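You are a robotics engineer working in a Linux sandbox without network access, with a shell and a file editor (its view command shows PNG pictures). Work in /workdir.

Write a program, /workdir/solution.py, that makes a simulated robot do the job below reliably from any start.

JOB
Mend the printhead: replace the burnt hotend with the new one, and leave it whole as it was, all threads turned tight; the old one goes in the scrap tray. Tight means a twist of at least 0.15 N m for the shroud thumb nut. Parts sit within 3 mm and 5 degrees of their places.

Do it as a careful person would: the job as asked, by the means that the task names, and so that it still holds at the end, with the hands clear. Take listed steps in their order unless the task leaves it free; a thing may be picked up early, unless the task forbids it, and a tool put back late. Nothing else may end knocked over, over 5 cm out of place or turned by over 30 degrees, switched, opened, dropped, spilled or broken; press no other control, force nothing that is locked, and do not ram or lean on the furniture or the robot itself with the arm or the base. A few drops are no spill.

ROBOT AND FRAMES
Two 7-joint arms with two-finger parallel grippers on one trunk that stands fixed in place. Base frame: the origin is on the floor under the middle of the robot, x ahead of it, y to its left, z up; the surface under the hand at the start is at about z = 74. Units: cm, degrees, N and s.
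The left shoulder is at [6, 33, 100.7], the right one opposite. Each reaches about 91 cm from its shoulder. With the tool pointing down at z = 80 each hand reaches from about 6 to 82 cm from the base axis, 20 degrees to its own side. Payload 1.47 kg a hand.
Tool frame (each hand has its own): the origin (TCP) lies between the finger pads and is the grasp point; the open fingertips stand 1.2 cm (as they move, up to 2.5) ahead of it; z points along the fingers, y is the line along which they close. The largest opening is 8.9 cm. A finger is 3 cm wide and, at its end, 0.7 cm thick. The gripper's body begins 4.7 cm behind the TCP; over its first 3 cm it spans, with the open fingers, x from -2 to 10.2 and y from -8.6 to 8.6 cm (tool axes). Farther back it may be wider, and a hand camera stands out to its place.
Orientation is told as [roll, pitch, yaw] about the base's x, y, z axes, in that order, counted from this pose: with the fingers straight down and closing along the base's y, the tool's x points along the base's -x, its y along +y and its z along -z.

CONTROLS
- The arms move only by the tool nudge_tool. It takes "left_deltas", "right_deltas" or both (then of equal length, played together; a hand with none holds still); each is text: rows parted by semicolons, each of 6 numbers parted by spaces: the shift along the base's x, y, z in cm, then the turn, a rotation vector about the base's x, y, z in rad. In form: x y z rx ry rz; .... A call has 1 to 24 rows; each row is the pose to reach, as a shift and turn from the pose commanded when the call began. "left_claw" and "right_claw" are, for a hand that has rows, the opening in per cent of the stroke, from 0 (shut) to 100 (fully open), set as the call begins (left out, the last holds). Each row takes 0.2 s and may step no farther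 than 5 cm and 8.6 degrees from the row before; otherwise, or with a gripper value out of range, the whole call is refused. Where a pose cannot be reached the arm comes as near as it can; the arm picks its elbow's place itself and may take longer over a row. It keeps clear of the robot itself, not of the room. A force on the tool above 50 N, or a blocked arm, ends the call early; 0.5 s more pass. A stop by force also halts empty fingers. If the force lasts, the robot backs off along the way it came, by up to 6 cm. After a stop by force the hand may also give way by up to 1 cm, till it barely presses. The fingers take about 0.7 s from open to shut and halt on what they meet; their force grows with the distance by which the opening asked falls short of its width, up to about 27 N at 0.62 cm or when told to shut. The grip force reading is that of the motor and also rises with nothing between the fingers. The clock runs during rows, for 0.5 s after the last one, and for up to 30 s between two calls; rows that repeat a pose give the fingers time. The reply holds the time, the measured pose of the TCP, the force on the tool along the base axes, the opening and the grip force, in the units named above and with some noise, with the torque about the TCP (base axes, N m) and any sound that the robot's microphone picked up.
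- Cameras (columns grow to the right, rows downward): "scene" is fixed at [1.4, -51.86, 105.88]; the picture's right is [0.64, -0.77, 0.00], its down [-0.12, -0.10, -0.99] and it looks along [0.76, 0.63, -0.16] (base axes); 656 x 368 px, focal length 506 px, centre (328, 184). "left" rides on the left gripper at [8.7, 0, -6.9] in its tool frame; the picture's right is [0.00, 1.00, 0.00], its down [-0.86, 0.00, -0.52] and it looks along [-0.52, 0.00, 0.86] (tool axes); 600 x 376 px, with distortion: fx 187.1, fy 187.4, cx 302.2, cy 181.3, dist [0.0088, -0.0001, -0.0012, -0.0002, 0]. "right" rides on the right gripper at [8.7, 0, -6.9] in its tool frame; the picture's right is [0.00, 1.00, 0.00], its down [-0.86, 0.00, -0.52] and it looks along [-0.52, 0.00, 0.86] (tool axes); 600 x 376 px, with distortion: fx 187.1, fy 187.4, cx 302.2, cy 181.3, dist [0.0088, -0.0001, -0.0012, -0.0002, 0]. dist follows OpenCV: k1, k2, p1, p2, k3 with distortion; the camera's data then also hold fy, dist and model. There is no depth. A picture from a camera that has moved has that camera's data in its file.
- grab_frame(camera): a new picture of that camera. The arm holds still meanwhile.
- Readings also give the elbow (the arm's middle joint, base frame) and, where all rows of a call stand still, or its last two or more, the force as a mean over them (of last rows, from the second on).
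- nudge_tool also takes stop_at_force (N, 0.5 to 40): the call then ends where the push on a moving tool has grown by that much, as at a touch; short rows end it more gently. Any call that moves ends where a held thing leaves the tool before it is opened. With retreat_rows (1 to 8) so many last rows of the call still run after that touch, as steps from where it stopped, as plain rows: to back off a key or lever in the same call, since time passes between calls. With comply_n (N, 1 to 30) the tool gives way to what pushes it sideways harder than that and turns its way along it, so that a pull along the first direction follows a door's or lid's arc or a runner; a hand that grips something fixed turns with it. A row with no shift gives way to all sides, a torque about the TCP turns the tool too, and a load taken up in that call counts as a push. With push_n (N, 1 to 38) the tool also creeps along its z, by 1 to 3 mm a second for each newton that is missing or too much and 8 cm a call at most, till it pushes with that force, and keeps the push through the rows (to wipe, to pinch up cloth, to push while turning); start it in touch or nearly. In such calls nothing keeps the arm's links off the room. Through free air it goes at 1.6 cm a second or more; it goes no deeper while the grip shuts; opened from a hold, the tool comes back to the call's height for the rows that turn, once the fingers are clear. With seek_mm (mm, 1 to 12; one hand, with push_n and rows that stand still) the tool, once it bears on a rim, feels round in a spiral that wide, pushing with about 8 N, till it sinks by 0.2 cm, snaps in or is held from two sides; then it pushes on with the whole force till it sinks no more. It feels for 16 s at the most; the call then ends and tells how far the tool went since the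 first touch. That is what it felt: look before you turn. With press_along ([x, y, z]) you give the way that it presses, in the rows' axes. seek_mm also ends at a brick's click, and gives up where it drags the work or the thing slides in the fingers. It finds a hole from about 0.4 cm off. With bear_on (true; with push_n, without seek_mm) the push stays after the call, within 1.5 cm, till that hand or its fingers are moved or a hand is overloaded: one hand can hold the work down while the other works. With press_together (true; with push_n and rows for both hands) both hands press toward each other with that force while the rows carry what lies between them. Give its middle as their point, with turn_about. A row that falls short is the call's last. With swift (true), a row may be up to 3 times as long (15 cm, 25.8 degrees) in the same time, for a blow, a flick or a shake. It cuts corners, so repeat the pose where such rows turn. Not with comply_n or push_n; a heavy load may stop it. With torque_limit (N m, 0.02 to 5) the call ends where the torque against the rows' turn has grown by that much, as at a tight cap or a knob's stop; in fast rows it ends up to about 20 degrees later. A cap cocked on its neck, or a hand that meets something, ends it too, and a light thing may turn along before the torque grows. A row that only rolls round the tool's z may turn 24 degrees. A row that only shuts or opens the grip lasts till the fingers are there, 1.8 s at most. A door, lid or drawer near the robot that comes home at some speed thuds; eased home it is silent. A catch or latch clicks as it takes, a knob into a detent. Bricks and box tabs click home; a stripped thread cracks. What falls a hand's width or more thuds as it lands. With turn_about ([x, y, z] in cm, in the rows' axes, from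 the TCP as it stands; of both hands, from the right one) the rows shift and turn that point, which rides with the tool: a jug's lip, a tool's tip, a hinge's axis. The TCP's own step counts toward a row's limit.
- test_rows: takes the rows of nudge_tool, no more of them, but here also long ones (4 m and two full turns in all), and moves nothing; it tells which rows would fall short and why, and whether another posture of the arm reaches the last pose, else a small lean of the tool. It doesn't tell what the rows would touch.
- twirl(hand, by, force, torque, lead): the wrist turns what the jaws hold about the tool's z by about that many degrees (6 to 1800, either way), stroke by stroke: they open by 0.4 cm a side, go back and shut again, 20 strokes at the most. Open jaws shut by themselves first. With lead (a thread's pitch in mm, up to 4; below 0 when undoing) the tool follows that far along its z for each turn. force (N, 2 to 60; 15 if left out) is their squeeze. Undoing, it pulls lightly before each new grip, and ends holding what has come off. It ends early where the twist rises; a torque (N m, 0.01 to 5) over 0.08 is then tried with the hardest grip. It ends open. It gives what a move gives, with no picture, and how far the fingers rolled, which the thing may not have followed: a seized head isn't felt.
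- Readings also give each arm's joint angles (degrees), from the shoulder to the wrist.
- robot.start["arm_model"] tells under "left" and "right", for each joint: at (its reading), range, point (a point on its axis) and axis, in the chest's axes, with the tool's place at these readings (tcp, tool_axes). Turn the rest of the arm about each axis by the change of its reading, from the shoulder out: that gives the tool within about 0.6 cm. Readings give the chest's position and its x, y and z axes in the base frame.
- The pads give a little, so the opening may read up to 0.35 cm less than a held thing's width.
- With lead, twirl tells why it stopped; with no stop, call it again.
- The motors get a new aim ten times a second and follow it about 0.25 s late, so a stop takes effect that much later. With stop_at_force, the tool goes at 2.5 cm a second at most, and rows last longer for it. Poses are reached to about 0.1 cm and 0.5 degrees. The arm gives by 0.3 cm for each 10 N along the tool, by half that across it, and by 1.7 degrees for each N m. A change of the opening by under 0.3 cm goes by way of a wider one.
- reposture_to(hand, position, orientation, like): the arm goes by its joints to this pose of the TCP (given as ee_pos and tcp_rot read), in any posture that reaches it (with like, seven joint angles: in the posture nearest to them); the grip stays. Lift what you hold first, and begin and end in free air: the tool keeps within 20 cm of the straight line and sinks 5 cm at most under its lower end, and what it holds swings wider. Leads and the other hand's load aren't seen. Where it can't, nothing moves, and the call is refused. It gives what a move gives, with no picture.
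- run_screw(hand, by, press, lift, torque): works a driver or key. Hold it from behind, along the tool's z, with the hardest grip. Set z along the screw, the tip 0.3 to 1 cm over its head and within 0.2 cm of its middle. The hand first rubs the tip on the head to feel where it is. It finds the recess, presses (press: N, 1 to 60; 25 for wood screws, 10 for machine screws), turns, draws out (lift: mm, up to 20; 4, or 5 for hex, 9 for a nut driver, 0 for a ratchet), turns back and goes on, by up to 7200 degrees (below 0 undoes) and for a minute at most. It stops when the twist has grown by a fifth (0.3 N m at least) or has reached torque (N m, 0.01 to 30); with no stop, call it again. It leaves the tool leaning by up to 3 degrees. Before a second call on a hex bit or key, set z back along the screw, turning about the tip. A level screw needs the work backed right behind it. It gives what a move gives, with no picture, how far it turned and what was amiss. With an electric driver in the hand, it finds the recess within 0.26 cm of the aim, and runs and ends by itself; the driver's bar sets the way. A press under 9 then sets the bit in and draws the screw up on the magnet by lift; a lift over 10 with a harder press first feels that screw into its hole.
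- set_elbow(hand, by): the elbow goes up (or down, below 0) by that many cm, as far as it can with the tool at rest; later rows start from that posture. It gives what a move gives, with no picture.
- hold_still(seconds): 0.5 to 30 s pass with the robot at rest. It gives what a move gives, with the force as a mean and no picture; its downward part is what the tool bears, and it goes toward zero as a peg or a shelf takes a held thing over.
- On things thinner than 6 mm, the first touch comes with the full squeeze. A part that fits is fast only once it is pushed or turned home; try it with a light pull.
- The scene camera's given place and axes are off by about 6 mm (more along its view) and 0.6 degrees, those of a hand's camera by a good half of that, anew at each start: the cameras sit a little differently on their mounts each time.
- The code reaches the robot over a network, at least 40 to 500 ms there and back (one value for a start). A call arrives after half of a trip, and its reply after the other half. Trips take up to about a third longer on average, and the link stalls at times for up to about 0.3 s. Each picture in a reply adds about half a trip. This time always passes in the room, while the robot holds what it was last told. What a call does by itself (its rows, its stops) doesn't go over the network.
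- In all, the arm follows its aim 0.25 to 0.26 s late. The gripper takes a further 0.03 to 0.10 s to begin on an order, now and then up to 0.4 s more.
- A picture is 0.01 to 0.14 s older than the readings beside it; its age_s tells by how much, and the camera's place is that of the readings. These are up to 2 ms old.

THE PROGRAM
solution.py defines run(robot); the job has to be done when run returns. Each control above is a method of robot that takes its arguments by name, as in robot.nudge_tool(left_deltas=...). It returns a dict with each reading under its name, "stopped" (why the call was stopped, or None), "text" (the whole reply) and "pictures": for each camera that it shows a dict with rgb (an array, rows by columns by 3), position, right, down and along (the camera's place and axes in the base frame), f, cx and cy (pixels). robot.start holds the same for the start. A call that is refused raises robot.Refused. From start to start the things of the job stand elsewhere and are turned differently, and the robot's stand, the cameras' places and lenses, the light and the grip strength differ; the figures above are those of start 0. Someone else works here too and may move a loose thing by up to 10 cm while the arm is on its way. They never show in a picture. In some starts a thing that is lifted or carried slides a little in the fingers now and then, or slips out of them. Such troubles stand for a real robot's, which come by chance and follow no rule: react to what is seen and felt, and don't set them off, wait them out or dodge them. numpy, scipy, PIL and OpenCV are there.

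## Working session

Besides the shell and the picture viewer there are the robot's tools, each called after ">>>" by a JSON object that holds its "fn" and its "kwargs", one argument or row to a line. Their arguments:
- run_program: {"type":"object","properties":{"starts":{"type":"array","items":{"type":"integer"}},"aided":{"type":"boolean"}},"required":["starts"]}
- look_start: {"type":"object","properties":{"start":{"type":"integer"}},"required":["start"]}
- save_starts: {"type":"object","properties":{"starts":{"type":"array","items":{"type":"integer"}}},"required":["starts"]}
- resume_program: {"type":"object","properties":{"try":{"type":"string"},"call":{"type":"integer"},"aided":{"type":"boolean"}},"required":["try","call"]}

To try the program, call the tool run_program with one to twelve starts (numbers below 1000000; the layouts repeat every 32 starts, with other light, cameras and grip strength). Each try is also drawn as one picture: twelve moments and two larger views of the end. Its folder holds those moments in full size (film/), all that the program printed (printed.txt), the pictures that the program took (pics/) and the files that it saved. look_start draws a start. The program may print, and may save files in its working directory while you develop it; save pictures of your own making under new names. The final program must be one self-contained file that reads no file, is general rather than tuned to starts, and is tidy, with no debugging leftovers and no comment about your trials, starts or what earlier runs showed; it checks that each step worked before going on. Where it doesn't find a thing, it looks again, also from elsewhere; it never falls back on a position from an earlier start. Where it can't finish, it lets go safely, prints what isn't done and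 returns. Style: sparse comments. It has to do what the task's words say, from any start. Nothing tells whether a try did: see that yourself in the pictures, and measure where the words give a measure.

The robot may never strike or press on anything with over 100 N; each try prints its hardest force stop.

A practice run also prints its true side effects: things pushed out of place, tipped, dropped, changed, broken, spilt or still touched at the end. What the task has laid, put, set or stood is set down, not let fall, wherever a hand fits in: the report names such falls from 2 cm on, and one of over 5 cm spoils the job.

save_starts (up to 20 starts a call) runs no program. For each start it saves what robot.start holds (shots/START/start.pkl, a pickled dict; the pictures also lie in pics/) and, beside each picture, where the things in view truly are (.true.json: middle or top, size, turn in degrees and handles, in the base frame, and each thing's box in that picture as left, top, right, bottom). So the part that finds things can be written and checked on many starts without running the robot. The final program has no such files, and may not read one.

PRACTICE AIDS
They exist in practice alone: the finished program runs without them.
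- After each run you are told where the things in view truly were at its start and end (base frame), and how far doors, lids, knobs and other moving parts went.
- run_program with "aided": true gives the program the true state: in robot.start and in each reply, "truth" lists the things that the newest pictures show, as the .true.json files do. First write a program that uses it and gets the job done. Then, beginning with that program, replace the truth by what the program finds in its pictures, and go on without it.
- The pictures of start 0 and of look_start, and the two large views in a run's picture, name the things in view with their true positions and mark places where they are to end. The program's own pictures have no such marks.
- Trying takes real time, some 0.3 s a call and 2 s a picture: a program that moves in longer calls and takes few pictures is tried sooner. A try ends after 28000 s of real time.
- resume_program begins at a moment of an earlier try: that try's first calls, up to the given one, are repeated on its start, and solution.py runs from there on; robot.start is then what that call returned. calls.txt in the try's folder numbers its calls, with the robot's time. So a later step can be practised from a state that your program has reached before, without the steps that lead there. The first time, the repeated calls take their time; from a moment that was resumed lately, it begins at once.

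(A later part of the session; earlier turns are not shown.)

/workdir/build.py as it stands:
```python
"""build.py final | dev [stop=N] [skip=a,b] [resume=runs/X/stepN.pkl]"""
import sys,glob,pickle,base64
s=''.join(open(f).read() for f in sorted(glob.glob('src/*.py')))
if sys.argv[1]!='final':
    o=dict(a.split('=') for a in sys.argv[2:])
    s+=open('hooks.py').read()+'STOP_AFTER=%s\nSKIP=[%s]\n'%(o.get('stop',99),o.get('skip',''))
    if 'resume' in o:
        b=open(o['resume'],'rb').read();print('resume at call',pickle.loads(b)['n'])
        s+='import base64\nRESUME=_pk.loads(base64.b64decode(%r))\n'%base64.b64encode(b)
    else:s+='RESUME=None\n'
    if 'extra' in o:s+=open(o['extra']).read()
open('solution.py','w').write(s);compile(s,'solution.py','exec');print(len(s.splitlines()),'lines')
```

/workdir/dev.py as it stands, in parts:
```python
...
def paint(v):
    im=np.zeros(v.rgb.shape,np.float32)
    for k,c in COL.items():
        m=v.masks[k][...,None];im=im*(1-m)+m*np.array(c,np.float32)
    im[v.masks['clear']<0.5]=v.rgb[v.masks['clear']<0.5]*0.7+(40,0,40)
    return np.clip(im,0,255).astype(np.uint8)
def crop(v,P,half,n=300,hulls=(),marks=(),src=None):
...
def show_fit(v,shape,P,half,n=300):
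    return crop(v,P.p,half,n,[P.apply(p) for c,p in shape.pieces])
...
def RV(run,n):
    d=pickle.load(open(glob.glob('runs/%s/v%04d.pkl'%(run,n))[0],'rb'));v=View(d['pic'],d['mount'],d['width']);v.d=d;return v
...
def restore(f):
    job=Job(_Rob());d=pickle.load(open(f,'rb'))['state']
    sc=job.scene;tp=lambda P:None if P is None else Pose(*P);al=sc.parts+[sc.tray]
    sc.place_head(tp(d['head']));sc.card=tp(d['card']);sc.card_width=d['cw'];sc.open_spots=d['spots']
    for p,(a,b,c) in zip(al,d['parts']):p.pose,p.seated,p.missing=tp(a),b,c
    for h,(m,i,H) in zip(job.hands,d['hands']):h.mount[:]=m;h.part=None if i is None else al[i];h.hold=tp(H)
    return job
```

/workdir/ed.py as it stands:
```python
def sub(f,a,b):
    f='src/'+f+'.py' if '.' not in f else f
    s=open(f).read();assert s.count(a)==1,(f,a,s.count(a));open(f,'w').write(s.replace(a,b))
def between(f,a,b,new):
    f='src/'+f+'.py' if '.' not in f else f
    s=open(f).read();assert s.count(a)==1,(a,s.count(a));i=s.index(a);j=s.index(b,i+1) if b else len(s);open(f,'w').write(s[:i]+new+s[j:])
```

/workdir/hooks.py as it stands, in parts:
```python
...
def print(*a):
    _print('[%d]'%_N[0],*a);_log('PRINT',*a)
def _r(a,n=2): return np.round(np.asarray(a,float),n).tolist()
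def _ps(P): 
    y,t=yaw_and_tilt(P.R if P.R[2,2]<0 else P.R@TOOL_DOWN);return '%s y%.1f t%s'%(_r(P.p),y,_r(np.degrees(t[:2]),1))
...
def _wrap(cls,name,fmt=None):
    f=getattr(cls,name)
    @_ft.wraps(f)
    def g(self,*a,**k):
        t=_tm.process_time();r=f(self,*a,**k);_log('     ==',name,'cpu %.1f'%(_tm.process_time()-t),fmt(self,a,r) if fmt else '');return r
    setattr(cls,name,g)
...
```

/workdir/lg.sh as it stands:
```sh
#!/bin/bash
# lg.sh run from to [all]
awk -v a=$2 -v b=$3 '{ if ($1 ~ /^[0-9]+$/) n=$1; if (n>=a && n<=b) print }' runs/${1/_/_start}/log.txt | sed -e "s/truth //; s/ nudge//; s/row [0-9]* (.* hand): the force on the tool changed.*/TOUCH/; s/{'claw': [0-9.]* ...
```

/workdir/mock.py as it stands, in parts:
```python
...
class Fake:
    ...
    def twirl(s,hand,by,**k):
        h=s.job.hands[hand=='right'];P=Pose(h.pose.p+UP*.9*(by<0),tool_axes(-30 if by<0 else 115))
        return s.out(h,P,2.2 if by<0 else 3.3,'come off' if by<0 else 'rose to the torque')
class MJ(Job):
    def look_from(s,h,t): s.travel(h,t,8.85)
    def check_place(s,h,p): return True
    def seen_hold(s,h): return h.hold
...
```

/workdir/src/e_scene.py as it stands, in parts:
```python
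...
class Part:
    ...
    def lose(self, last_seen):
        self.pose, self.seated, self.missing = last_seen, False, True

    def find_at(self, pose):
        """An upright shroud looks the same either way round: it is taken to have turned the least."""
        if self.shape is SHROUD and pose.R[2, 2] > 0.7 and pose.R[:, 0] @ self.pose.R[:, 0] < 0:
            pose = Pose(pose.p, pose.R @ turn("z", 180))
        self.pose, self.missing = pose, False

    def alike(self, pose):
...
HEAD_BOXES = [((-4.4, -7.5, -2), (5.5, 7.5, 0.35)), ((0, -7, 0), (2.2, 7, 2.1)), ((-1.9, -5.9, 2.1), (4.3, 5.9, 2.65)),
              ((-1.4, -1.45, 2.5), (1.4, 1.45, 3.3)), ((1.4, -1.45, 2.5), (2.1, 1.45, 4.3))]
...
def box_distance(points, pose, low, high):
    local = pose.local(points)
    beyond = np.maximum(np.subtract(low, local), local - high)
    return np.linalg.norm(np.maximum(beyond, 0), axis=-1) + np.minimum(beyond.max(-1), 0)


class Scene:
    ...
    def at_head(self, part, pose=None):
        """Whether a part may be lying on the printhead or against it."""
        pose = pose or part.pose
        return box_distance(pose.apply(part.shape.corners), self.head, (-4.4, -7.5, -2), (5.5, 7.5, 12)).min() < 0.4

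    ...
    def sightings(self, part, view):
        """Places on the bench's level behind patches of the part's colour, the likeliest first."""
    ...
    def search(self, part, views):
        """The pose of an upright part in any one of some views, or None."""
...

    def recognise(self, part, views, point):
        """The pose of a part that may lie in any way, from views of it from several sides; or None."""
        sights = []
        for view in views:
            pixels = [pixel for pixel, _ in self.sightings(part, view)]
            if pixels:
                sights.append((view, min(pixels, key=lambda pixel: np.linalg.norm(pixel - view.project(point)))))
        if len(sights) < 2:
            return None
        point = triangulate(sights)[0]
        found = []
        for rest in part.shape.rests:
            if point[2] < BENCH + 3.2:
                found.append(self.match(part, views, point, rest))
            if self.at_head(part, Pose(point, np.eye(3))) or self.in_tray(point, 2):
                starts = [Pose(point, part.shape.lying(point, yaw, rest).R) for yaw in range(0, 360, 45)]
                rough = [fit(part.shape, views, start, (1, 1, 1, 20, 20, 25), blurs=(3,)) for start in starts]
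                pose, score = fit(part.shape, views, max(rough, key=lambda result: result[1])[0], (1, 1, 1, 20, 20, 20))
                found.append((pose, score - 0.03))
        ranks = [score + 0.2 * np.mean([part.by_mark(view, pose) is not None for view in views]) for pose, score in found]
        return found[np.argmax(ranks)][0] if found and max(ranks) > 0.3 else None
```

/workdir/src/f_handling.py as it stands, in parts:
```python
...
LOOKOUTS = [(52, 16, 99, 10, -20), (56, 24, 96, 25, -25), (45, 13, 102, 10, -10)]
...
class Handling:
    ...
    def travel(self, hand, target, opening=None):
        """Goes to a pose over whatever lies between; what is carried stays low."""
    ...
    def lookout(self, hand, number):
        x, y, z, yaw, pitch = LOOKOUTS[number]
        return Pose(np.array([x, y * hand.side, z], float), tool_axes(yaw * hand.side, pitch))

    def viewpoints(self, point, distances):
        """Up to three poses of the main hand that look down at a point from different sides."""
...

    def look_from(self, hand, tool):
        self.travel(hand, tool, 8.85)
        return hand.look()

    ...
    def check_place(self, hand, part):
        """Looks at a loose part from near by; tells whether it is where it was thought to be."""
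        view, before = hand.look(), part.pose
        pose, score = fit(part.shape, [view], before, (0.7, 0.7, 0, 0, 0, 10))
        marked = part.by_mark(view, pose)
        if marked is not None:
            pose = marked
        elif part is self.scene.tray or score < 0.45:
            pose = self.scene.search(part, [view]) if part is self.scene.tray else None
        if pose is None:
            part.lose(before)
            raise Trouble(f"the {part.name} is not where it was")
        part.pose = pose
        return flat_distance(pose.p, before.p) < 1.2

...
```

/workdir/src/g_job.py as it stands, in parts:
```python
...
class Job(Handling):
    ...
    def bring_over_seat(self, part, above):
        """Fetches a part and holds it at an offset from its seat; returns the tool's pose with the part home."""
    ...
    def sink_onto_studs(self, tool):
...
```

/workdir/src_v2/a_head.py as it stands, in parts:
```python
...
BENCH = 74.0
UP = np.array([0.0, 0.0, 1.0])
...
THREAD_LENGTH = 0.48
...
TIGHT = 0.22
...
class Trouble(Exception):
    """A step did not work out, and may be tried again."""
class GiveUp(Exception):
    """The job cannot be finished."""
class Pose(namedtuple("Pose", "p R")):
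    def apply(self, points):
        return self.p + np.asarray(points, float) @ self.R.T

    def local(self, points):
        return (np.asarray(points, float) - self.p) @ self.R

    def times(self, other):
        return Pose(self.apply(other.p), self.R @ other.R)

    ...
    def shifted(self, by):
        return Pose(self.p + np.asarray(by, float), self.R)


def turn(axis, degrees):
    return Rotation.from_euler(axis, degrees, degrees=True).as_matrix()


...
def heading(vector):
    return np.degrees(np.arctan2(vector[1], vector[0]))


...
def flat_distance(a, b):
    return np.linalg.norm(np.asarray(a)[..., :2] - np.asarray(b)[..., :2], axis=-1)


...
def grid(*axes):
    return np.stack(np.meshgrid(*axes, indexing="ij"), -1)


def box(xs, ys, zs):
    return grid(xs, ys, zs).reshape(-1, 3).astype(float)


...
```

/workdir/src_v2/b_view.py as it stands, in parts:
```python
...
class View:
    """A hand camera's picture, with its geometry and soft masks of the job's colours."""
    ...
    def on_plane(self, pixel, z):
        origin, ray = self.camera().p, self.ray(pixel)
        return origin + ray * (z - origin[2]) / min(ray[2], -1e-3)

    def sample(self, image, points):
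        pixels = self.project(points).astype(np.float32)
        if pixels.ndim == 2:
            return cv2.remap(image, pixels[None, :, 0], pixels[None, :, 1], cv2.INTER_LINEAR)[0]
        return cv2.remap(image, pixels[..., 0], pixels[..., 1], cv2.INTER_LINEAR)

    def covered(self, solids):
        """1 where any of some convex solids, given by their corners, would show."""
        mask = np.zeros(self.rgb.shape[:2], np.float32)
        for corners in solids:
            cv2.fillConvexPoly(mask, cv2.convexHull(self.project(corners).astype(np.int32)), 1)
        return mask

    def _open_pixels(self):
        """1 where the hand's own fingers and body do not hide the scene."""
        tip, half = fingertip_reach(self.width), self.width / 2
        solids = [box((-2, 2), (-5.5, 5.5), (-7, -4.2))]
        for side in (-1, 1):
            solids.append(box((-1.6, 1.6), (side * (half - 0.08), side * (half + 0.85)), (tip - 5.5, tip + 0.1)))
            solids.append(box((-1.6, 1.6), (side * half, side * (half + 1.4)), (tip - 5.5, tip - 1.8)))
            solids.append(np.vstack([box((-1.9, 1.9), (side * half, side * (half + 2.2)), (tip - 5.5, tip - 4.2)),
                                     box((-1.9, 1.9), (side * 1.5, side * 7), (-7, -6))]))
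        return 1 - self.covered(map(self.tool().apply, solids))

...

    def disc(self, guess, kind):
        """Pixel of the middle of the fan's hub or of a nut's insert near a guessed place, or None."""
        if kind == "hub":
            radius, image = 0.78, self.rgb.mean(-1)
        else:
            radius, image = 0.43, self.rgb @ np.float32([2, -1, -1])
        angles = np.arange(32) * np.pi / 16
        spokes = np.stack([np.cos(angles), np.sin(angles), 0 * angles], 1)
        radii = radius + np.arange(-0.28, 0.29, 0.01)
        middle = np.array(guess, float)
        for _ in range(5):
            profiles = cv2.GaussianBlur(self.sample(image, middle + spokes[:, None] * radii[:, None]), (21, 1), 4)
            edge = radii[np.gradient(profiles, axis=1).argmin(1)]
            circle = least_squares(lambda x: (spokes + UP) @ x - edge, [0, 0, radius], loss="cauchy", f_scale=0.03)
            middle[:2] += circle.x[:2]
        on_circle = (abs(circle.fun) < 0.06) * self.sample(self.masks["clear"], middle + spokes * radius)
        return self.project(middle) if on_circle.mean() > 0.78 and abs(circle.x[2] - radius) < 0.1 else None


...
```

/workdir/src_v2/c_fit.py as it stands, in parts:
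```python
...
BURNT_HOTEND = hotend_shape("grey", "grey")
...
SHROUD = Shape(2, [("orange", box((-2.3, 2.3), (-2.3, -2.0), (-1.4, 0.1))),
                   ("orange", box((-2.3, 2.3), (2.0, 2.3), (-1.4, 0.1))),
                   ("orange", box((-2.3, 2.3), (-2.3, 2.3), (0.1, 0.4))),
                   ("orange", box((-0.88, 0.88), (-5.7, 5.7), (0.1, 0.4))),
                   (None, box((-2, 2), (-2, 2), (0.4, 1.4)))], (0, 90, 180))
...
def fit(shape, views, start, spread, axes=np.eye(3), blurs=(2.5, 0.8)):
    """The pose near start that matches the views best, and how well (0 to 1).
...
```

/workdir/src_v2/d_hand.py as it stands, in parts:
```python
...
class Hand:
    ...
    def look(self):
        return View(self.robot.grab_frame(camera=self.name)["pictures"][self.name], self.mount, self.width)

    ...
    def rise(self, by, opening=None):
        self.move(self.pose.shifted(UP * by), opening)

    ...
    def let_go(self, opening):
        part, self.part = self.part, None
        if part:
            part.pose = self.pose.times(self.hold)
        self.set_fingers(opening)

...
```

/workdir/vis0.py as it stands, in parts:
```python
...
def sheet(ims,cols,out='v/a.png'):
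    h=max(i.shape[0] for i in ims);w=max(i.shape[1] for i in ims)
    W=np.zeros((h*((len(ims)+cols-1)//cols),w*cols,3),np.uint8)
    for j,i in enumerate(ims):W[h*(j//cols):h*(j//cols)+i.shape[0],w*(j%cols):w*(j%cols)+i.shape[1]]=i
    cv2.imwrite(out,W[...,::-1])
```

>>> {"fn": "resume_program", "kwargs": {
  "try": "022_start3",
  "call": 59,
  "aided": true
}}

```text
start 3: the program ran to its end; ended at 625 s after 101 calls; force stops 0; side effects: none; picture: runs/023_start3/film.png
truly, at the start (base frame, cm): new hotend middle [56.2, -9.7, 75.1], turned -150.0 degrees; fan shroud middle [71.5, 15.5, 79.1], turned -90.0 degrees; shroud thumb nut middle [71.5, 20.3, 80.4], turned -90.0 degrees; shroud thumb nut middle [71.5, 10.7, 80.4], turned -90.0 degrees; burnt hotend middle [71.2, 15.5, 78.0], turned -90.0 degrees; scrap top [82.4, -5.9, 74.4], turned -101.0 degrees
truly, at the end (base frame, cm): new hotend middle [56.2, -9.7, 75.1], turned -150.0 degrees; fan shroud middle [61.0, 14.9, 75.4], turned -83.0 degrees; shroud thumb nut middle [70.8, 28.3, 74.9], turned -28.0 degrees; shroud thumb nut middle [70.9, 2.9, 74.9], turned -35.0 degrees; burnt hotend middle [66.1, 16.0, 75.4], turned 62.0 degrees; scrap top [82.4, -5.9, 74.4], turned -101.0 degrees; leaflet middle [91.8, 27.8, 87.3], turned -92.0 degrees; scrap tray middle [82.4, -5.9, 75.4], turned -101.0 degrees
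[73] ([71.2, 15.5, 78.0], -90.0, 0)
[87] ([66.1, 16.0, 75.4], 62.0, 166)
[89] EXC StopIteration()
[96] ([66.1, 16.0, 75.4], 62.0, 166)
[98] EXC StopIteration()
[105] ([66.1, 16.0, 75.4], 62.0, 166)
[107] EXC StopIteration()
[114] ([66.1, 16.0, 75.4], 62.0, 166)
[116] EXC StopIteration()
[123] ([66.1, 16.0, 75.4], 62.0, 166)
[125] EXC StopIteration()
[132] ([66.1, 16.0, 75.4], 62.0, 166)
[134] EXC StopIteration()
[141] ([66.1, 16.0, 75.4], 62.0, 166)
[143] EXC StopIteration()
[150] ([66.1, 16.0, 75.4], 62.0, 166)
[152] EXC StopIteration()
[159] ([66.1, 16.0, 75.4], 62.0, 166)
```

```bash
cd /workdir; ./lg.sh 023_3 74 90 | grep -v "^   \(nut\|fan\|new\|scrap\|leaf\)"; cat > /tmp/d.py <<'EOF'
from dev import *
ims=[]
for n in (68,70,72,82,84,86):
    v=RV('023_start3',n);P=(69,15.5,77);ims+=[crop(v,P,8,330),crop(v,P,8,330,src=paint(v))]
sheet(ims,4)
EOF
ls runs/023_start3 | grep "^v" | head -12 | tr '\n' ' '; python3 /tmp/d.py
```

```text
  74  470.1 l 20 [71.01,15.5,83.57] y164.7 w 4.17 F [-1.0,-0.6,0.3] J7 1.1   
  75  471.5 l 4 [70.91,15.57,83.28] y-179.9 w 4.17 F [0.1,0.2,0.4] J7 15.5   
  76  474.0 l 9 [70.95,15.51,80.2] y-180.0 w 4.17 F [-0.8,0.4,0.1] J7 15.5 {'force': 5.0}  
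  77  475.4 l 2 [70.95,15.5,80.21] y-180.0 w 2.19 F [0.3,0.3,0.2] J7 15.5   
  78  478.3 l 10 [70.93,15.52,82.02] y-180.0 w 2.19 F [0.0,0.1,-0.2] J7 15.5 {'force': 12.0}  
  79  479.8 l 4 [69.87,15.47,82.46] y-180.0 w 2.19 F [-0.9,-0.7,0.2] J7 15.8   
  80  481.1 l 2 [69.87,15.48,82.45] y-180.0 w 4.18 F [-0.1,-0.1,0.0] J7 15.8   
DROPPED burnt hotend (-1,0) [70.42,15.47,80.25] y0.0
  81  482.9 l 6 [70.6,15.09,85.64] y-159.9 w 8.88 F [0.3,0.1,0.4] J7 34.4   
  82 look left
   burnt hotend [66.1,16.0,75.4] 62.0 166 [73.6,77.3] in tool [-3.93,-2.44,10.22]
  83  486.8 l 15 [71.18,16.43,85.79] y110.1 w 8.88 F [0.5,-0.3,-0.2] J7 -50.5   
  84 look left
   burnt hotend [66.1,16.0,75.4] 62.0 166 [73.6,77.3] in tool [-1.31,4.94,10.39]
  85  490.7 l 15 [72.42,15.86,85.76] y20.0 w 8.88 F [0.8,0.0,-0.1] J7 -135.5   
  86 look left
   burnt hotend [66.1,16.0,75.4] 62.0 166 [73.6,77.3] in tool [5.93,2.31,10.34]
PRINT ([66.1,16.0,75.4],62.0,166)
     == take burnt hotend left (0,0,0) cost 6.2
  88  496.4 l 20 [66.44,15.84,82.12] y152.1 w 4.34 F [-0.1,-0.1,-0.4] J7 -9.7   
  89 look left
   burnt hotend [66.1,16.0,75.4] 62.0 166 [73.6,77.3] in tool [-0.4,0.03,6.72]
   fit grey [68.26,14.74,75.4] y151.0 moved [2.43,-1.4,0.0] score 0.59
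PRINT EXC StopIteration()
  90  501.4 l 20 [72.49,15.85,85.77] y19.8 w 8.87 F [-0.2,-0.5,-0.1] J7 -136.0   
v0068.pkl v0070.pkl v0072.pkl v0082.pkl v0084.pkl v0086.pkl v0089.pkl v0091.pkl v0093.pkl v0095.pkl v0098.pkl v0100.pkl 
```

View /workdir/v/a.png

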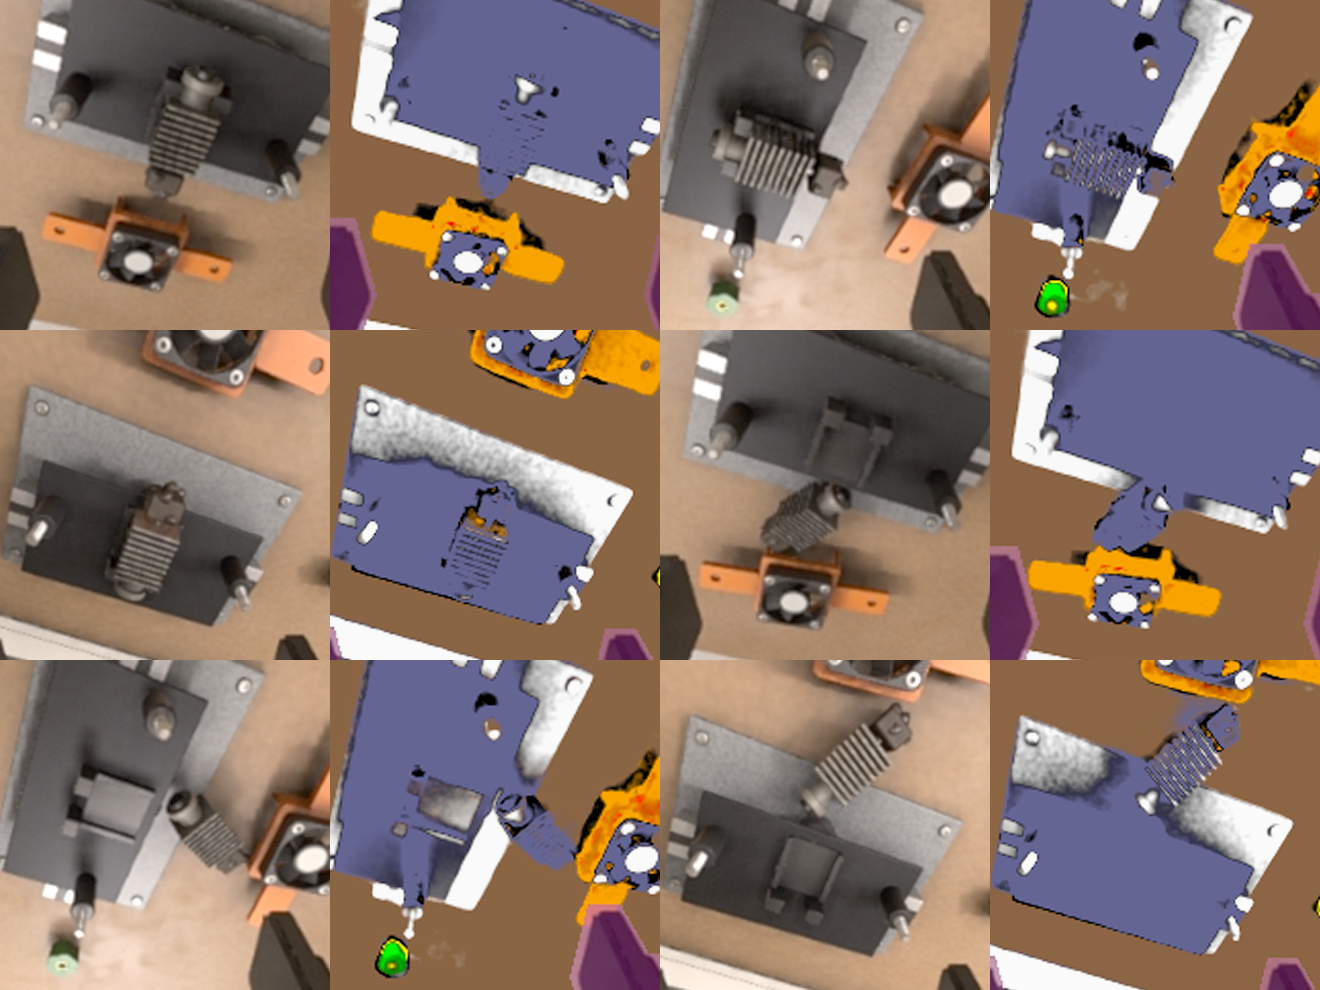

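```bash
cd /workdir && cat > /tmp/d.py <<'EOF'
from dev import *
def stripes(view,plane,floor=0.004):
    light=view.sample(view.masks['light'],plane)
    band=cv2.GaussianBlur(light,(0,0),0.7)-cv2.GaussianBlur(light,(0,0),1.4)
    dx,dy=np.gradient(band)
    field=cv2.GaussianBlur(np.dstack([dx*dx-dy*dy,2*dx*dy]),(0,0),2)
    size=np.linalg.norm(field,axis=2,keepdims=True)
    return field/(size+floor**2)*view.sample(view.masks['clear'],plane)[...,None]
def find_fins(views,point,floor):
    found=[]
    for z in BENCH+np.arange(2.2,8.1,0.25):
        plane=np.r_[point[:2],z]+grid(np.arange(-9,9,0.08),np.arange(-10,10,0.08),[0.])[:,:,0]
        field=cv2.GaussianBlur(cv2.blur(np.mean([stripes(v,plane,floor) for v in views],0),(25,25)),(0,0),4)
        s=np.linalg.norm(field,axis=2);at=np.unravel_index(s.argmax(),s.shape)
        s2=s.copy();s2[flat_distance(plane,plane[at])<3]=0
        found.append((s[at],plane[at],heading(field[at])/2,s2.max()))
    return max(found,key=lambda f:f[0]),max(f[3] for f in found)
for ns in ((68,70,72),(82,84,86),(91,93,95)):
  V=[RV('023_start3',n) for n in ns]
  for floor in (.002,.004,.008):
    t=time.time();print(ns,floor,find_fins(V,np.array([71.5,15.5,0]),floor),round(time.time()-t,1))
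def deg(v,s):
    p=dict(v.data);im=cv2.GaussianBlur(v.rgb,(0,0),s)*.6;p['rgb']=np.clip(im+np.random.randn(*im.shape)*3,0,255);return View(p,v.mount,v.width)
for ns in ((68,70,72),(82,84,86)):
  for s in (.7,1.0):
    V=[deg(RV('023_start3',n),s) for n in ns];print(ns,'blur',s,find_fins(V,np.array([71.5,15.5,0]),.004))
# no hotend in sight: calibration views
for r in ('019_start64','019_start67','020_start80'):
    V=[RV(r,n) for n in (9,13,17)];print(r,find_fins(V,np.array(V[0].d['tool'][0]),.004))
EOF
python3 /tmp/d.py 2>&1 | sed 's/np.float[0-9]*//g; s/array//g'
```

```text
(68, 70, 72) 0.002 (((0.90534985), ([62.5 , 10.78, 76.2 ]), (0.051805887), (0.8990804)), (0.8990804)) 0.6
(68, 70, 72) 0.004 (((0.8900485), ([71.46, 15.58, 78.45]), (-0.38286433), (0.55143696)), (0.83102685)) 0.6
(68, 70, 72) 0.008 (((0.8800435), ([71.46, 15.58, 78.45]), (-0.33825994), (0.46923184)), (0.7040624)) 0.6
(82, 84, 86) 0.002 (((0.9480736), ([62.5, 15.1, 76.2]), (9.1354685), (0.840491)), (0.8511936)) 0.6
(82, 84, 86) 0.004 (((0.9363828), ([62.5, 15.1, 76.2]), (9.129111), (0.77236843)), (0.790394)) 0.6
(82, 84, 86) 0.008 (((0.89520943), ([62.5, 15.1, 76.2]), (9.115853), (0.644294)), (0.6688614)) 0.6
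(91, 93, 95) 0.002 (((0.94606084), ([62.5 , 15.02, 76.2 ]), (8.095297), (0.86339325)), (0.8792457)) 0.6
(91, 93, 95) 0.004 (((0.9350193), ([62.5 , 15.02, 76.2 ]), (8.099715), (0.79402494)), (0.8187686)) 0.6
(91, 93, 95) 0.008 (((0.896264), ([62.5 , 15.02, 76.2 ]), (8.125603), (0.66000783)), (0.69208467)) 0.6
(68, 70, 72) blur 0.7 (((0.80577034), ([71.46, 15.66, 78.2 ]), (-1.5088797), (0.51220125)), (0.7635367))
(68, 70, 72) blur 1.0 (((0.755272), ([62.5 , 10.78, 76.2 ]), (0.0025880465), (0.7115479)), (0.7115479))
(82, 84, 86) blur 0.7 (((0.90194213), ([62.5 , 15.18, 76.2 ]), (10.092414), (0.7153369)), (0.74498934))
(82, 84, 86) blur 1.0 (((0.85575235), ([62.5 , 15.18, 76.2 ]), (7.7836714), (0.61250114)), (0.66317654))
019_start64 (((0.7196083), ([71.19,  6.1 , 76.7 ]), (-1.090015), (0.61900693)), (0.63436544))
019_start67 (((0.7759429), ([80.39, 14.41, 80.95]), (-3.8539464), (0.67048043)), (0.68060356))
020_start80 (((0.89739823), ([75.24, 17.12, 78.45]), (10.35152), (0.71991926)), (0.72610724))
```

```bash
cd /workdir && cat > /tmp/d.py <<'EOF'
from dev import *
def stripes(view,plane):
    light=view.sample(view.masks['light'],plane)
    dx,dy=np.gradient(light-cv2.GaussianBlur(light,(0,0),1.0))
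    field=cv2.GaussianBlur(np.dstack([dx*dx-dy*dy,2*dx*dy]),(0,0),2)
    size=np.linalg.norm(field,axis=2)+1e-12
    least=cv2.erode(size**0.25*view.sample(view.masks['clear'],plane),np.ones((K,K)))
    return field*(least/size)[...,None]
def find_fins(views,point):
    found=[]
    for z in BENCH+np.arange(2.2,8.1,0.25):
        plane=np.r_[point[:2],z]+grid(np.arange(-9,9,0.08),np.arange(-10,10,0.08),[0.])[:,:,0]
        field=cv2.GaussianBlur(np.mean([stripes(v,plane) for v in views],0),(0,0),5)
        s=np.linalg.norm(field,axis=2);at=np.unravel_index(s.argmax(),s.shape)
        found.append((s[at],plane[at],heading(field[at])/2,s,plane))
    b=max(found,key=lambda f:f[0])
    return '%.3f'%b[0],b[1].round(1),round(b[2]),'second %.3f'%max(f[3][flat_distance(f[4],b[1])>3].max() for f in found)
def deg(v,s):
    p=dict(v.data);im=cv2.GaussianBlur(v.rgb,(0,0),s)*.6;p['rgb']=np.clip(im+np.random.randn(*im.shape)*2,0,255);return View(p,v.mount,v.width)
for K in (13,17):
  for ns in ((68,70,72),(82,84,86)):
    V=[RV('023_start3',n) for n in ns];print(ns,find_fins(V,np.array([71.5,15.5,0])))
    for s in (.7,1.0):
      V=[deg(RV('023_start3',n),s) for n in ns];print('    blur',s,find_fins(V,np.array([71.5,15.5,0])))
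  for r in ('019_start64','019_start67','020_start80','020_start85'):
    V=[RV(r,n) for n in (9,13,17)];print(r,find_fins(V,np.array(V[0].d['tool'][0])))
EOF
python3 /tmp/d.py 2>&1 | sed 's/np.float[0-9]*//g; s/array//g'
```

```text
(68, 70, 72) ('0.265', ([71.5, 15.5, 78.7]), -1, 'second 0.094')
    blur 0.7 ('0.168', ([71.6, 15.6, 78.2]), -1, 'second 0.083')
    blur 1.0 ('0.103', ([71.9, 15.6, 78.4]), -2, 'second 0.075')
(82, 84, 86) ('0.167', ([66.3, 15.7, 76.2]), -34, 'second 0.158')
    blur 0.7 ('0.124', ([62.5, 15.7, 76.2]), 8, 'second 0.083')
    blur 1.0 ('0.109', ([62.5, 15.6, 76.2]), 8, 'second 0.065')
019_start64 ('0.102', ([68.5,  5. , 79.7]), -7, 'second 0.089')
019_start67 ('0.097', ([80.4, 16.8, 81.7]), -3, 'second 0.095')
020_start80 ('0.173', ([57.3, 25.6, 78.4]), -32, 'second 0.119')
020_start85 ('0.212', ([70.1,  0.8, 76.2]), -68, 'second 0.109')
(68, 70, 72) ('0.238', ([71.5, 15.4, 78.7]), -1, 'second 0.077')
    blur 0.7 ('0.151', ([71.5, 15.5, 78.4]), -1, 'second 0.069')
    blur 1.0 ('0.087', ([71.7, 15.6, 78. ]), -2, 'second 0.063')
(82, 84, 86) ('0.148', ([62.5, 15.5, 76.4]), 11, 'second 0.133')
    blur 0.7 ('0.116', ([62.5, 15.3, 76.7]), 11, 'second 0.063')
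    blur 1.0 ('0.106', ([62.5, 15.3, 76.7]), 10, 'second 0.051')
019_start64 ('0.084', ([68.4,  5.1, 79.7]), -8, 'second 0.074')
019_start67 ('0.079', ([80.4, 16.8, 81.7]), -3, 'second 0.078')
020_start80 ('0.162', ([57.3, 25.6, 78.4]), -32, 'second 0.097')
020_start85 ('0.174', ([70.1,  0.8, 76.2]), -68, 'second 0.086')
```

```bash
cd /workdir && cat > /tmp/e.py <<'EOF'
from ed import *
sub('b_view','''    def _open_pixels(self):''','''    def hide(self, solids):
        shown = 1 - cv2.dilate(self.covered(solids), np.ones((5, 5)))
        self.masks.update({name: mask * shown for name, mask in self.masks.items() if name != "light"})

    def _open_pixels(self):''')
sub('b_view','''    def disc(self, guess, kind):''','''    def stripes(self, plane):
        """Strength and direction (as a doubled angle) of fine stripes that fill patches of a grid of points."""
        light = self.sample(self.masks["light"], plane)
        dx, dy = np.gradient(light - cv2.GaussianBlur(light, (0, 0), 1))
        field = cv2.GaussianBlur(np.dstack([dx * dx - dy * dy, 2 * dx * dy]), (0, 0), 2)
        size = np.linalg.norm(field, axis=2) + 1e-12
        shown = self.sample(self.masks["clear"] * (self.masks["red"] < 0.5), plane)
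        return field * (cv2.erode(size ** 0.25 * shown, np.ones((17, 17)), borderValue=0) / size)[..., None]

    def disc(self, guess, kind):''')
sub('e_scene','''    def recognise(self, part, views, point):''','''    def dark_things(self):
        """Corners of the solids that are as dark as the burnt hotend."""
        solids = [self.head.apply(box(*zip(low, high)).clip((-9, -9, 0), None)) for low, high in HEAD_BOXES]
        return solids + ([] if self.shroud.missing else [self.shroud.pose.apply(SHROUD.pieces[-1][1])])

    def find_fins(self, views):
        """On the printhead the burnt hotend shows only by the stripes of its fins: their strength, and its pose."""
        found = []
        for height in np.arange(1.8, 8.1, 0.25):
            plane = self.head.p + grid(np.arange(-9, 9, 0.08), np.arange(-12, 12, 0.08), [height])[:, :, 0]
            field = cv2.GaussianBlur(np.mean([view.stripes(plane) for view in views], 0), (0, 0), 5)
            strength = np.linalg.norm(field, axis=2)
            at = np.unravel_index(strength.argmax(), strength.shape)
            found.append((strength[at], Pose(plane[at] - UP * 0.6, turn("z", heading(field[at]) / 2))))
        return max(found, key=lambda item: item[0])

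    def recognise(self, part, views, point):''')
sub('e_scene','''            pose = Pose(pose.p, pose.R @ turn("z", 180))
        self.pose, self.missing = pose, False
''','''            pose = Pose(pose.p, pose.R @ turn("z", 180))
        self.pose, self.missing = pose, False
''')
between('f_handling','    def look_from(self, hand, tool):','    def check_place','''    def look_for(self, hand, part):
        view = hand.look()
        if part is self.scene.burnt:
            view.hide(self.scene.dark_things())
        return view

    def look_from(self, hand, tool, part=None):
        self.travel(hand, tool, 8.85)
        return self.look_for(hand, part)

    def find(self, part):
        scene, strength, fins = self.scene, 0, None
        if part is scene.burnt and flat_distance(part.pose.p, scene.head.p) < 13:
            tools = self.viewpoints(scene.head.p + UP * 3.5, (16, 22, 29, 38))
            strength, fins = scene.find_fins([self.look_from(self.main, tool) for tool in tools])
            if flat_distance(fins.p, part.seat.p) < 0.5 and abs(fins.p[2] - part.seat.p[2]) < 0.7 and not part.failed:
                fins = part.seat
        pose = fins if strength > 0.1 and scene.at_head(part, fins) else self.look_round(part) or fins
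        if pose is None:
            raise GiveUp(f"the {part.name} is nowhere to be seen")
        part.find_at(pose)

    def look_round(self, part):
        """Looks for a part where it was last seen, round the printhead, and from farther off."""
        scene = self.scene
        places = [scene.head.p + UP * 2]
        if part.pose is not None:
            places.insert(0, np.r_[part.pose.p[:2], BENCH + 1])
        posts = [(self.main, tool) for place in places for tool in self.viewpoints(place, (24, 32))]
        posts += [(hand, self.lookout(hand, number)) for number in range(len(LOOKOUTS)) for hand in self.hands]
        for hand, tool in posts:
            view = self.look_from(hand, tool, part)
            if part is scene.tray:
                poses = [scene.search(part, [view])]
            else:
                poses = (self.examine(part, view, pixel, point) for pixel, point in scene.sightings(part, view)[:2])
            pose = next((pose for pose in poses if pose is not None), None)
            if pose is not None:
                return pose
        return None

    def examine(self, part, view, pixel, point):
        """Looks from all sides at something of the part's colour; returns the part's pose, if that is what it is."""
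        for height in (6, 3.5):
            raised = view.on_plane(pixel, BENCH + height)
            if box_distance(raised, self.scene.head, (-3, -6, 0), (4.3, 6, 8)) < 0:
                point = view.on_plane(pixel, BENCH + 4.5)
        views = [self.look_from(self.main, tool, part) for tool in self.viewpoints(point, (17, 22, 29, 38))]
        return self.scene.recognise(part, views, point)

''')
sub('f_handling','view, before = hand.look(), part.pose','view, before = self.look_for(hand, part), part.pose')
sub('mock.py','def look_from(s,h,t):','def look_from(s,h,t,p=None):')
EOF
python3 /tmp/e.py; cat > /tmp/d.py <<'EOF'
from dev import *
job=restore('runs/022_start3/step5.pkl');sc=job.scene
for ns in ((68,70,72),(82,84,86)):
    V=[RV('023_start3',n) for n in ns];t=time.time();s,P=sc.find_fins(V);print(round(s,3),P.p.round(2),round(heading(P.R[:,0])),sc.at_head(sc.burnt,P),round(time.time()-t,1))
v=RV('023_start3',89);v.hide(sc.dark_things());Q,s=fit(BURNT_HOTEND,[v],P,(.7,.7,0,0,0,10));print(Q.p,heading(Q.R[:,0]),s)
for v in V:v.hide(sc.dark_things())
sc.burnt.lose(sc.burnt.seat)
Q2=sc.recognise(sc.burnt,V,P.p);print(Q2)
sheet([show_fit(v,BURNT_HOTEND,Q2 or Q,7,330) for v in V]+[crop(v,P.p,7,330,src=paint(v)) for v in V],3)
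EOF
python3 /tmp/d.py
```

```text
0.239 [71.56 15.46 77.95] -1 True 0.7
0.14 [66.2  15.86 75.2 ] -34 True 0.7
[66.51752433 15.61813474 75.19949262] -27.06218239806879 0.8185510572985959
Pose(p=array([66.23266848, 15.8700527 , 75.1       ]), R=array([[ 0.90807941,  0.41879802,  0.        ],
       [-0.41879802,  0.90807941,  0.        ],
       [ 0.        ,  0.        ,  1.        ]]))
```

View /workdir/v/a.png

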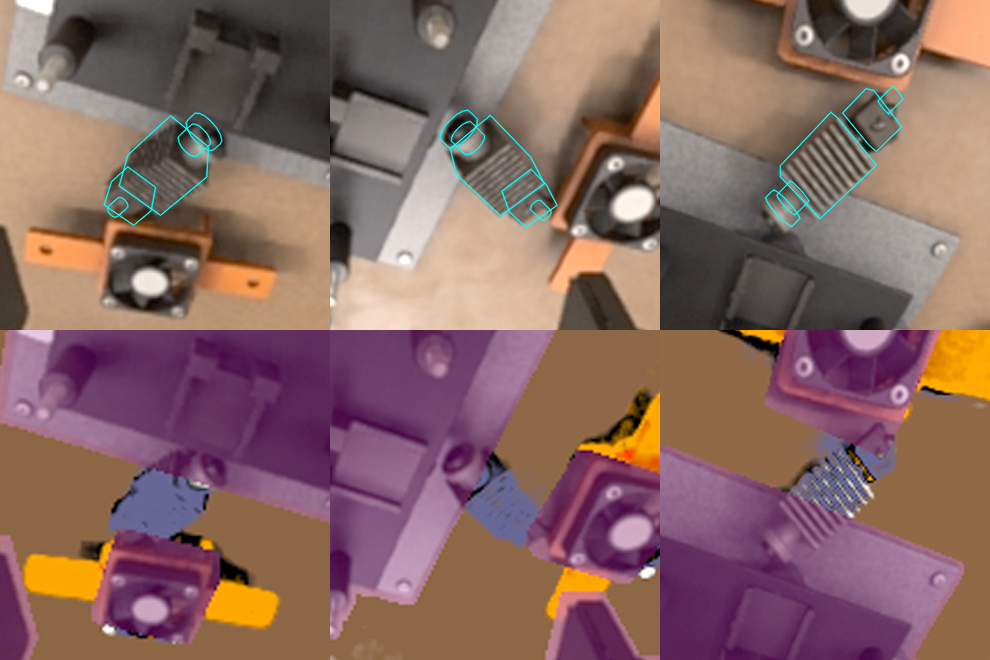

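```bash
cd /workdir; cat > x_drop.py <<'EOF'
_RNG=[None];_DROPS={};_follow=Hand.follow;_init=Job.__init__
def _init2(self,robot):
    _init(self,robot);_JOB[0]=self;_RNG[0]=np.random.default_rng(int(abs(robot.start['left_ee_pos'][0])*100+abs(robot.start['right_ee_pos'][1])*1e4)+SEED)
Job.__init__=_init2
SEED=0;PDROP={2:.3,3:.3,4:.6,5:.6,6:.7,7:.6,8:.5,9:.5};MAXD=1
def _follow2(self,path,opening=None):
    rng=_RNG[0];sc=_JOB[0].scene;st=_STEP[0]
    if self.part and len(path)>4 and _DROPS.get(st,0)<MAXD and rng.random()<PDROP.get(st,0):
        w=np.array([3. if sc.at_head(self.part,p.times(self.hold)) else 1. for p in path]);k=rng.choice(len(path),p=w/w.sum())
        _DROPS[st]=_DROPS.get(st,0)+1;_follow(self,path[:k+1],opening);part=self.part
        self.let_go(self.width+1.5);part.lose(part.pose)
        raise Trouble('DROP %s at %s'%(part.name,_r(sc.head.local(part.pose.p),1)))
    return _follow(self,path,opening)
Hand.follow=_follow2
def _fit_nut(self,nut):
    tool=self.bring_over_seat(nut,UP*(THREAD_LENGTH+1.1));self.sink_onto_studs(tool.shifted(UP*THREAD_LENGTH))
    h=self.main;h.part,nut.pose,nut.seated=None,nut.seat,True;h.twirl(170,force=20,torque=TIGHT);h.rise(3)
_fit_nut.__name__='fit_nut';Job.fit_nut=_fit_nut
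EOF
cat >> hooks.py <<'EOF'
_wrap(Scene,'find_fins',lambda s,a,r:(round(float(r[0]),3),_ps(r[1])))
EOF
python3 mock.py 0 && python3 build.py dev extra=x_drop.py
```

```text
0 cpu 4 sim 212 fL bL bR nL fL tL tL []
1473 lines
```

>>> {"fn": "run_program", "kwargs": {
  "starts": [38,34,62,61,40,42],
  "aided": true
}}

```text
start 38: the program ran to its end; ended at 632 s after 169 calls; force stops 0; side effects: none; picture: runs/024_start38/film.png
truly, at the start (base frame, cm): new hotend middle [56.5, -19.3, 75.1], turned 137.0 degrees; fan shroud middle [66.5, 0.5, 79.1], turned -90.0 degrees; shroud thumb nut middle [66.5, 5.3, 80.4], turned -90.0 degrees; shroud thumb nut middle [66.5, -4.3, 80.4], turned -90.0 degrees; burnt hotend middle [66.2, 0.5, 78.0], turned -90.0 degrees; scrap top [75.2, -23.7, 74.4], turned -111.0 degrees
truly, at the end (base frame, cm): new hotend middle [56.5, -19.3, 75.1], turned 137.0 degrees; fan shroud middle [55.8, 0.8, 75.4], turned -89.0 degrees; shroud thumb nut middle [66.2, 12.6, 74.9], turned -38.0 degrees; shroud thumb nut middle [61.8, -11.4, 74.9], turned -56.0 degrees; burnt hotend middle [75.7, -20.6, 75.5], turned 71.0 degrees; scrap top [75.2, -23.7, 74.4], turned -111.0 degrees; stepper driver module middle [44.2, 59.0, 75.9], turned -90.0 degrees
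[56] Trying again: DROP fan shroud at [0.1, 0.0, 7.6].
[109] Trying again: DROP burnt hotend at [6.1, -20.1, 5.1].
[116] Trying again: the left hand does not get to its place.
[121] Trying again: the left hand does not get to its place.
[126] Trying again: the left hand does not get to its place.
[131] Trying again: the left hand does not get to its place.
[136] Trying again: the left hand does not get to its place.
[141] Trying again: the left hand does not get to its place.
[146] Trying again: the left hand does not get to its place.
[151] Trying again: the left hand does not get to its place.
[156] Trying again: the left hand does not get to its place.
[161] Trying again: the left hand does not get to its place.
[166] Trying again: the left hand does not get to its place.
[166] Stopped: the step failed again and again. Not done: put the burnt hotend in the scrap tray; fit the new hotend; fit the fan shroud; fit and tighten the first thumb nut; fit and tighten the second thumb nut.

start 34: the program ran to its end; ended at 544 s after 124 calls; force stops 0; side effects: none; picture: runs/024_start34/film.png
truly, at the start (base frame, cm): new hotend middle [58.0, 1.0, 75.1], turned 20.0 degrees; fan shroud middle [66.5, 10.5, 79.1], turned -90.0 degrees; shroud thumb nut middle [66.5, 15.3, 80.4], turned -90.0 degrees; shroud thumb nut middle [66.5, 5.7, 80.4], turned -90.0 degrees; burnt hotend middle [66.2, 10.5, 78.0], turned -90.0 degrees; scrap top [62.5, -15.6, 74.4], turned -106.0 degrees; scrap tray middle [62.5, -15.6, 75.4], turned -106.0 degrees
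truly, at the end (base frame, cm): new hotend middle [58.0, 1.0, 75.1], turned 20.0 degrees; fan shroud middle [66.5, 10.6, 79.1], turned -90.0 degrees; shroud thumb nut middle [67.3, 22.6, 74.9], turned -23.0 degrees; shroud thumb nut middle [66.6, -8.0, 74.9], turned -16.0 degrees; burnt hotend middle [66.2, 10.5, 78.0], turned -90.0 degrees; scrap top [62.5, -15.7, 74.4], turned -107.0 degrees; scrap tray middle [62.5, -15.7, 75.4], turned -107.0 degrees
[46] Trying again: DROP thumb nut at [0.1, -6.6, 8.4].
[51] Trying again: the left hand does not get to its place.
[58] Trying again: the left hand does not get to its place.
[65] Trying again: the left hand does not get to its place.
[72] Trying again: the left hand does not get to its place.
[79] Trying again: the left hand does not get to its place.
[86] Trying again: the left hand does not get to its place.
[93] Trying again: the left hand does not get to its place.
[100] Trying again: the left hand does not get to its place.
[107] Trying again: the left hand does not get to its place.
[114] Trying again: the left hand does not get to its place.
[121] Trying again: the left hand does not get to its place.
[121] Stopped: the step failed again and again. Not done: take off the second thumb nut; take off the fan shroud; put the burnt hotend in the scrap tray; fit the new hotend; fit the fan shroud; fit and tighten the first thumb nut; fit and tighten the second thumb nut.

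start 62: the program ran to its end; ended at 862 s after 264 calls; force stops 0; side effects: none; picture: runs/024_start62/film.png
truly, at the start (base frame, cm): new hotend middle [63.8, 33.4, 75.1], turned 50.0 degrees; fan shroud middle [66.5, 20.5, 79.1], turned -90.0 degrees; shroud thumb nut middle [66.5, 25.3, 80.4], turned -90.0 degrees; shroud thumb nut middle [66.5, 15.7, 80.4], turned -90.0 degrees; burnt hotend middle [66.2, 20.5, 78.0], turned -90.0 degrees; scrap top [78.9, -2.8, 74.4], turned -70.0 degrees
truly, at the end (base frame, cm): new hotend middle [63.8, 33.4, 75.1], turned 50.0 degrees; fan shroud middle [56.7, 14.0, 75.4], turned -81.0 degrees; shroud thumb nut middle [58.3, 26.2, 74.8], turned -19.0 degrees; shroud thumb nut middle [67.1, 8.6, 74.9], turned -43.0 degrees; burnt hotend middle [56.6, 23.8, 75.1], turned 98.0 degrees; scrap top [78.9, -2.8, 74.4], turned -70.0 degrees; bed carriage middle [58.0, -57.5, 74.9], turned -88.0 degrees
[63] Trying again: DROP burnt hotend at [-1.8, 1.6, 6.6].
[79] Trying again: the burnt hotend is not where it was.
[99] Trying again: the fingers did not get hold of the burnt hotend.
[115] Trying again: the burnt hotend is not where it was.
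[131] Trying again: the burnt hotend is not where it was.
[153] Trying again: the fingers did not get hold of the burnt hotend.
[169] Trying again: the burnt hotend is not where it was.
[185] Trying again: the burnt hotend is not where it was.
[201] Trying again: the burnt hotend is not where it was.
[217] Trying again: the burnt hotend is not where it was.
[237] Trying again: the fingers did not get hold of the burnt hotend.
[260] Trying again: the fingers did not get hold of the burnt hotend.
[260] Stopped: the step failed again and again. Not done: put the burnt hotend in the scrap tray; fit the new hotend; fit the fan shroud; fit and tighten the first thumb nut; fit and tighten the second thumb nut.

start 61: the program ran to its end; ended at 747 s after 188 calls; force stops 0; side effects: none; picture: runs/024_start61/film.png
truly, at the start (base frame, cm): new hotend middle [49.0, -14.3, 75.1], turned -179.0 degrees; fan shroud middle [66.5, 5.5, 79.1], turned -90.0 degrees; shroud thumb nut middle [66.5, 10.3, 80.4], turned -90.0 degrees; shroud thumb nut middle [66.5, 0.7, 80.4], turned -90.0 degrees; burnt hotend middle [66.2, 5.5, 78.0], turned -90.0 degrees; scrap top [61.4, -11.5, 74.4], turned 82.0 degrees; scrap tray middle [61.4, -11.5, 75.4], turned 82.0 degrees
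truly, at the end (base frame, cm): new hotend middle [66.2, 5.5, 78.0], turned 90.0 degrees; fan shroud middle [66.5, 5.6, 79.1], turned -90.0 degrees; shroud thumb nut middle [66.5, 10.3, 80.8], turned 127.0 degrees; shroud thumb nut middle [66.5, 0.7, 80.8], turned 120.0 degrees; burnt hotend middle [60.9, -11.5, 75.5], turned -90.0 degrees; scrap top [61.4, -11.5, 74.4], turned 82.0 degrees; scrap tray middle [61.4, -11.5, 75.4], turned 82.0 degrees
[68] Trying again: DROP burnt hotend at [-0.0, -0.1, 6.6].
[108] Trying again: DROP new hotend at [-0.3, -0.1, 6.6].
[185] The printhead is mended.

start 40: the program ran to its end; ended at 1367 s after 572 calls; force stops 0; side effects: none; picture: runs/024_start40/film.png
truly, at the start (base frame, cm): new hotend middle [70.5, 6.6, 75.2], turned -169.0 degrees; fan shroud middle [66.5, 15.5, 79.1], turned -90.0 degrees; shroud thumb nut middle [66.5, 20.3, 80.4], turned -90.0 degrees; shroud thumb nut middle [66.5, 10.7, 80.4], turned -90.0 degrees; burnt hotend middle [66.2, 15.5, 78.0], turned -90.0 degrees; scrap top [65.5, -5.5, 74.4], turned -88.0 degrees; scrap tray middle [65.5, -5.5, 75.4], turned -88.0 degrees
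truly, at the end (base frame, cm): new hotend middle [66.2, 15.5, 78.0], turned -90.0 degrees; fan shroud middle [55.8, 22.8, 75.4], turned 97.0 degrees; shroud thumb nut middle [64.9, 27.8, 75.1], turned -164.0 degrees; shroud thumb nut middle [51.4, 6.0, 74.9], turned 137.0 degrees; burnt hotend middle [65.3, -5.6, 75.5], turned -90.0 degrees; scrap top [65.5, -5.5, 74.4], turned -88.0 degrees; stepper driver module middle [44.2, 65.0, 75.9], turned -90.0 degrees; stepper driver module middle [48.4, 65.0, 75.9], turned 90.0 degrees
[29] Trying again: DROP thumb nut at [-0.1, 5.9, 8.5].
[61] Trying again: DROP fan shroud at [-1.1, 0.6, 7.7].
[95] Trying again: DROP new hotend at [3.2, -10.0, 4.3].
[121] Trying again: the fingers did not get hold of the new hotend.
[136] Trying again: the new hotend has shifted in the fingers.
[161] Trying again: the fan shroud is not where it was.
[178] Trying again: DROP fan shroud at [-10.8, 3.3, 5.2].
[205] Trying again: the fan shroud is not yet in hand.
[371] Trying again: the fan shroud is not yet in hand.
[454] Trying again: the fan shroud is not yet in hand.
[493] Trying again: the fan shroud is not yet in hand.
[500] Trying again: the fan shroud has shifted in the fingers.
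[513] Trying again: the fan shroud has shifted in the fingers.
[526] Trying again: the fan shroud has shifted in the fingers.
[538] Trying again: the fan shroud has shifted in the fingers.
[550] Trying again: the fan shroud has shifted in the fingers.
[563] Trying again: the fan shroud has shifted in the fingers.
[563] Stopped: the step failed again and again. Not done: fit the fan shroud; fit and tighten the first thumb nut; fit and tighten the second thumb nut.

start 42: the program ran to its end; ended at 994 s after 356 calls; force stops 0; side effects: none; picture: runs/024_start42/film.png
truly, at the start (base frame, cm): new hotend middle [70.7, 34.6, 75.1], turned 62.0 degrees; fan shroud middle [71.5, 20.5, 79.1], turned -90.0 degrees; shroud thumb nut middle [71.5, 25.3, 80.4], turned -90.0 degrees; shroud thumb nut middle [71.5, 15.7, 80.4], turned -90.0 degrees; burnt hotend middle [71.2, 20.5, 78.0], turned -90.0 degrees; scrap top [67.3, -0.9, 74.4], turned -43.0 degrees
truly, at the end (base frame, cm): new hotend middle [71.2, 20.5, 78.0], turned -90.0 degrees; fan shroud middle [71.5, 20.5, 79.1], turned -90.0 degrees; shroud thumb nut middle [71.5, 25.3, 80.8], turned 59.0 degrees; shroud thumb nut middle [72.6, 8.9, 75.1], turned -34.0 degrees; burnt hotend middle [67.3, -1.1, 75.5], turned 14.0 degrees; scrap top [67.3, -0.9, 74.4], turned -43.0 degrees
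[56] Trying again: DROP fan shroud at [-1.2, -0.5, 7.7].
[74] Trying again: DROP burnt hotend at [-2.9, -15.1, 5.0].
[84] Trying again: the burnt hotend is not where it was.
[101] Trying again: the burnt hotend is not where it was.
[119] Trying again: the burnt hotend is not where it was.
[140] Trying again: the fingers did not get hold of the burnt hotend.
[177] Trying again: the new hotend slipped out of the fingers.
[195] Trying again: the new hotend has slid in the fingers.
[274] Trying again: the thumb nut is not where it was.
[302] Trying again: DROP thumb nut at [0.5, -7.3, 7.9].
[328] Trying again: the thumb nut is not yet in hand.
[347] Trying again: the thumb nut is not yet in hand.
[353] Stopped: row 1 steps farther than a row can; nothing moved. Not done: fit and tighten the second thumb nut.
```

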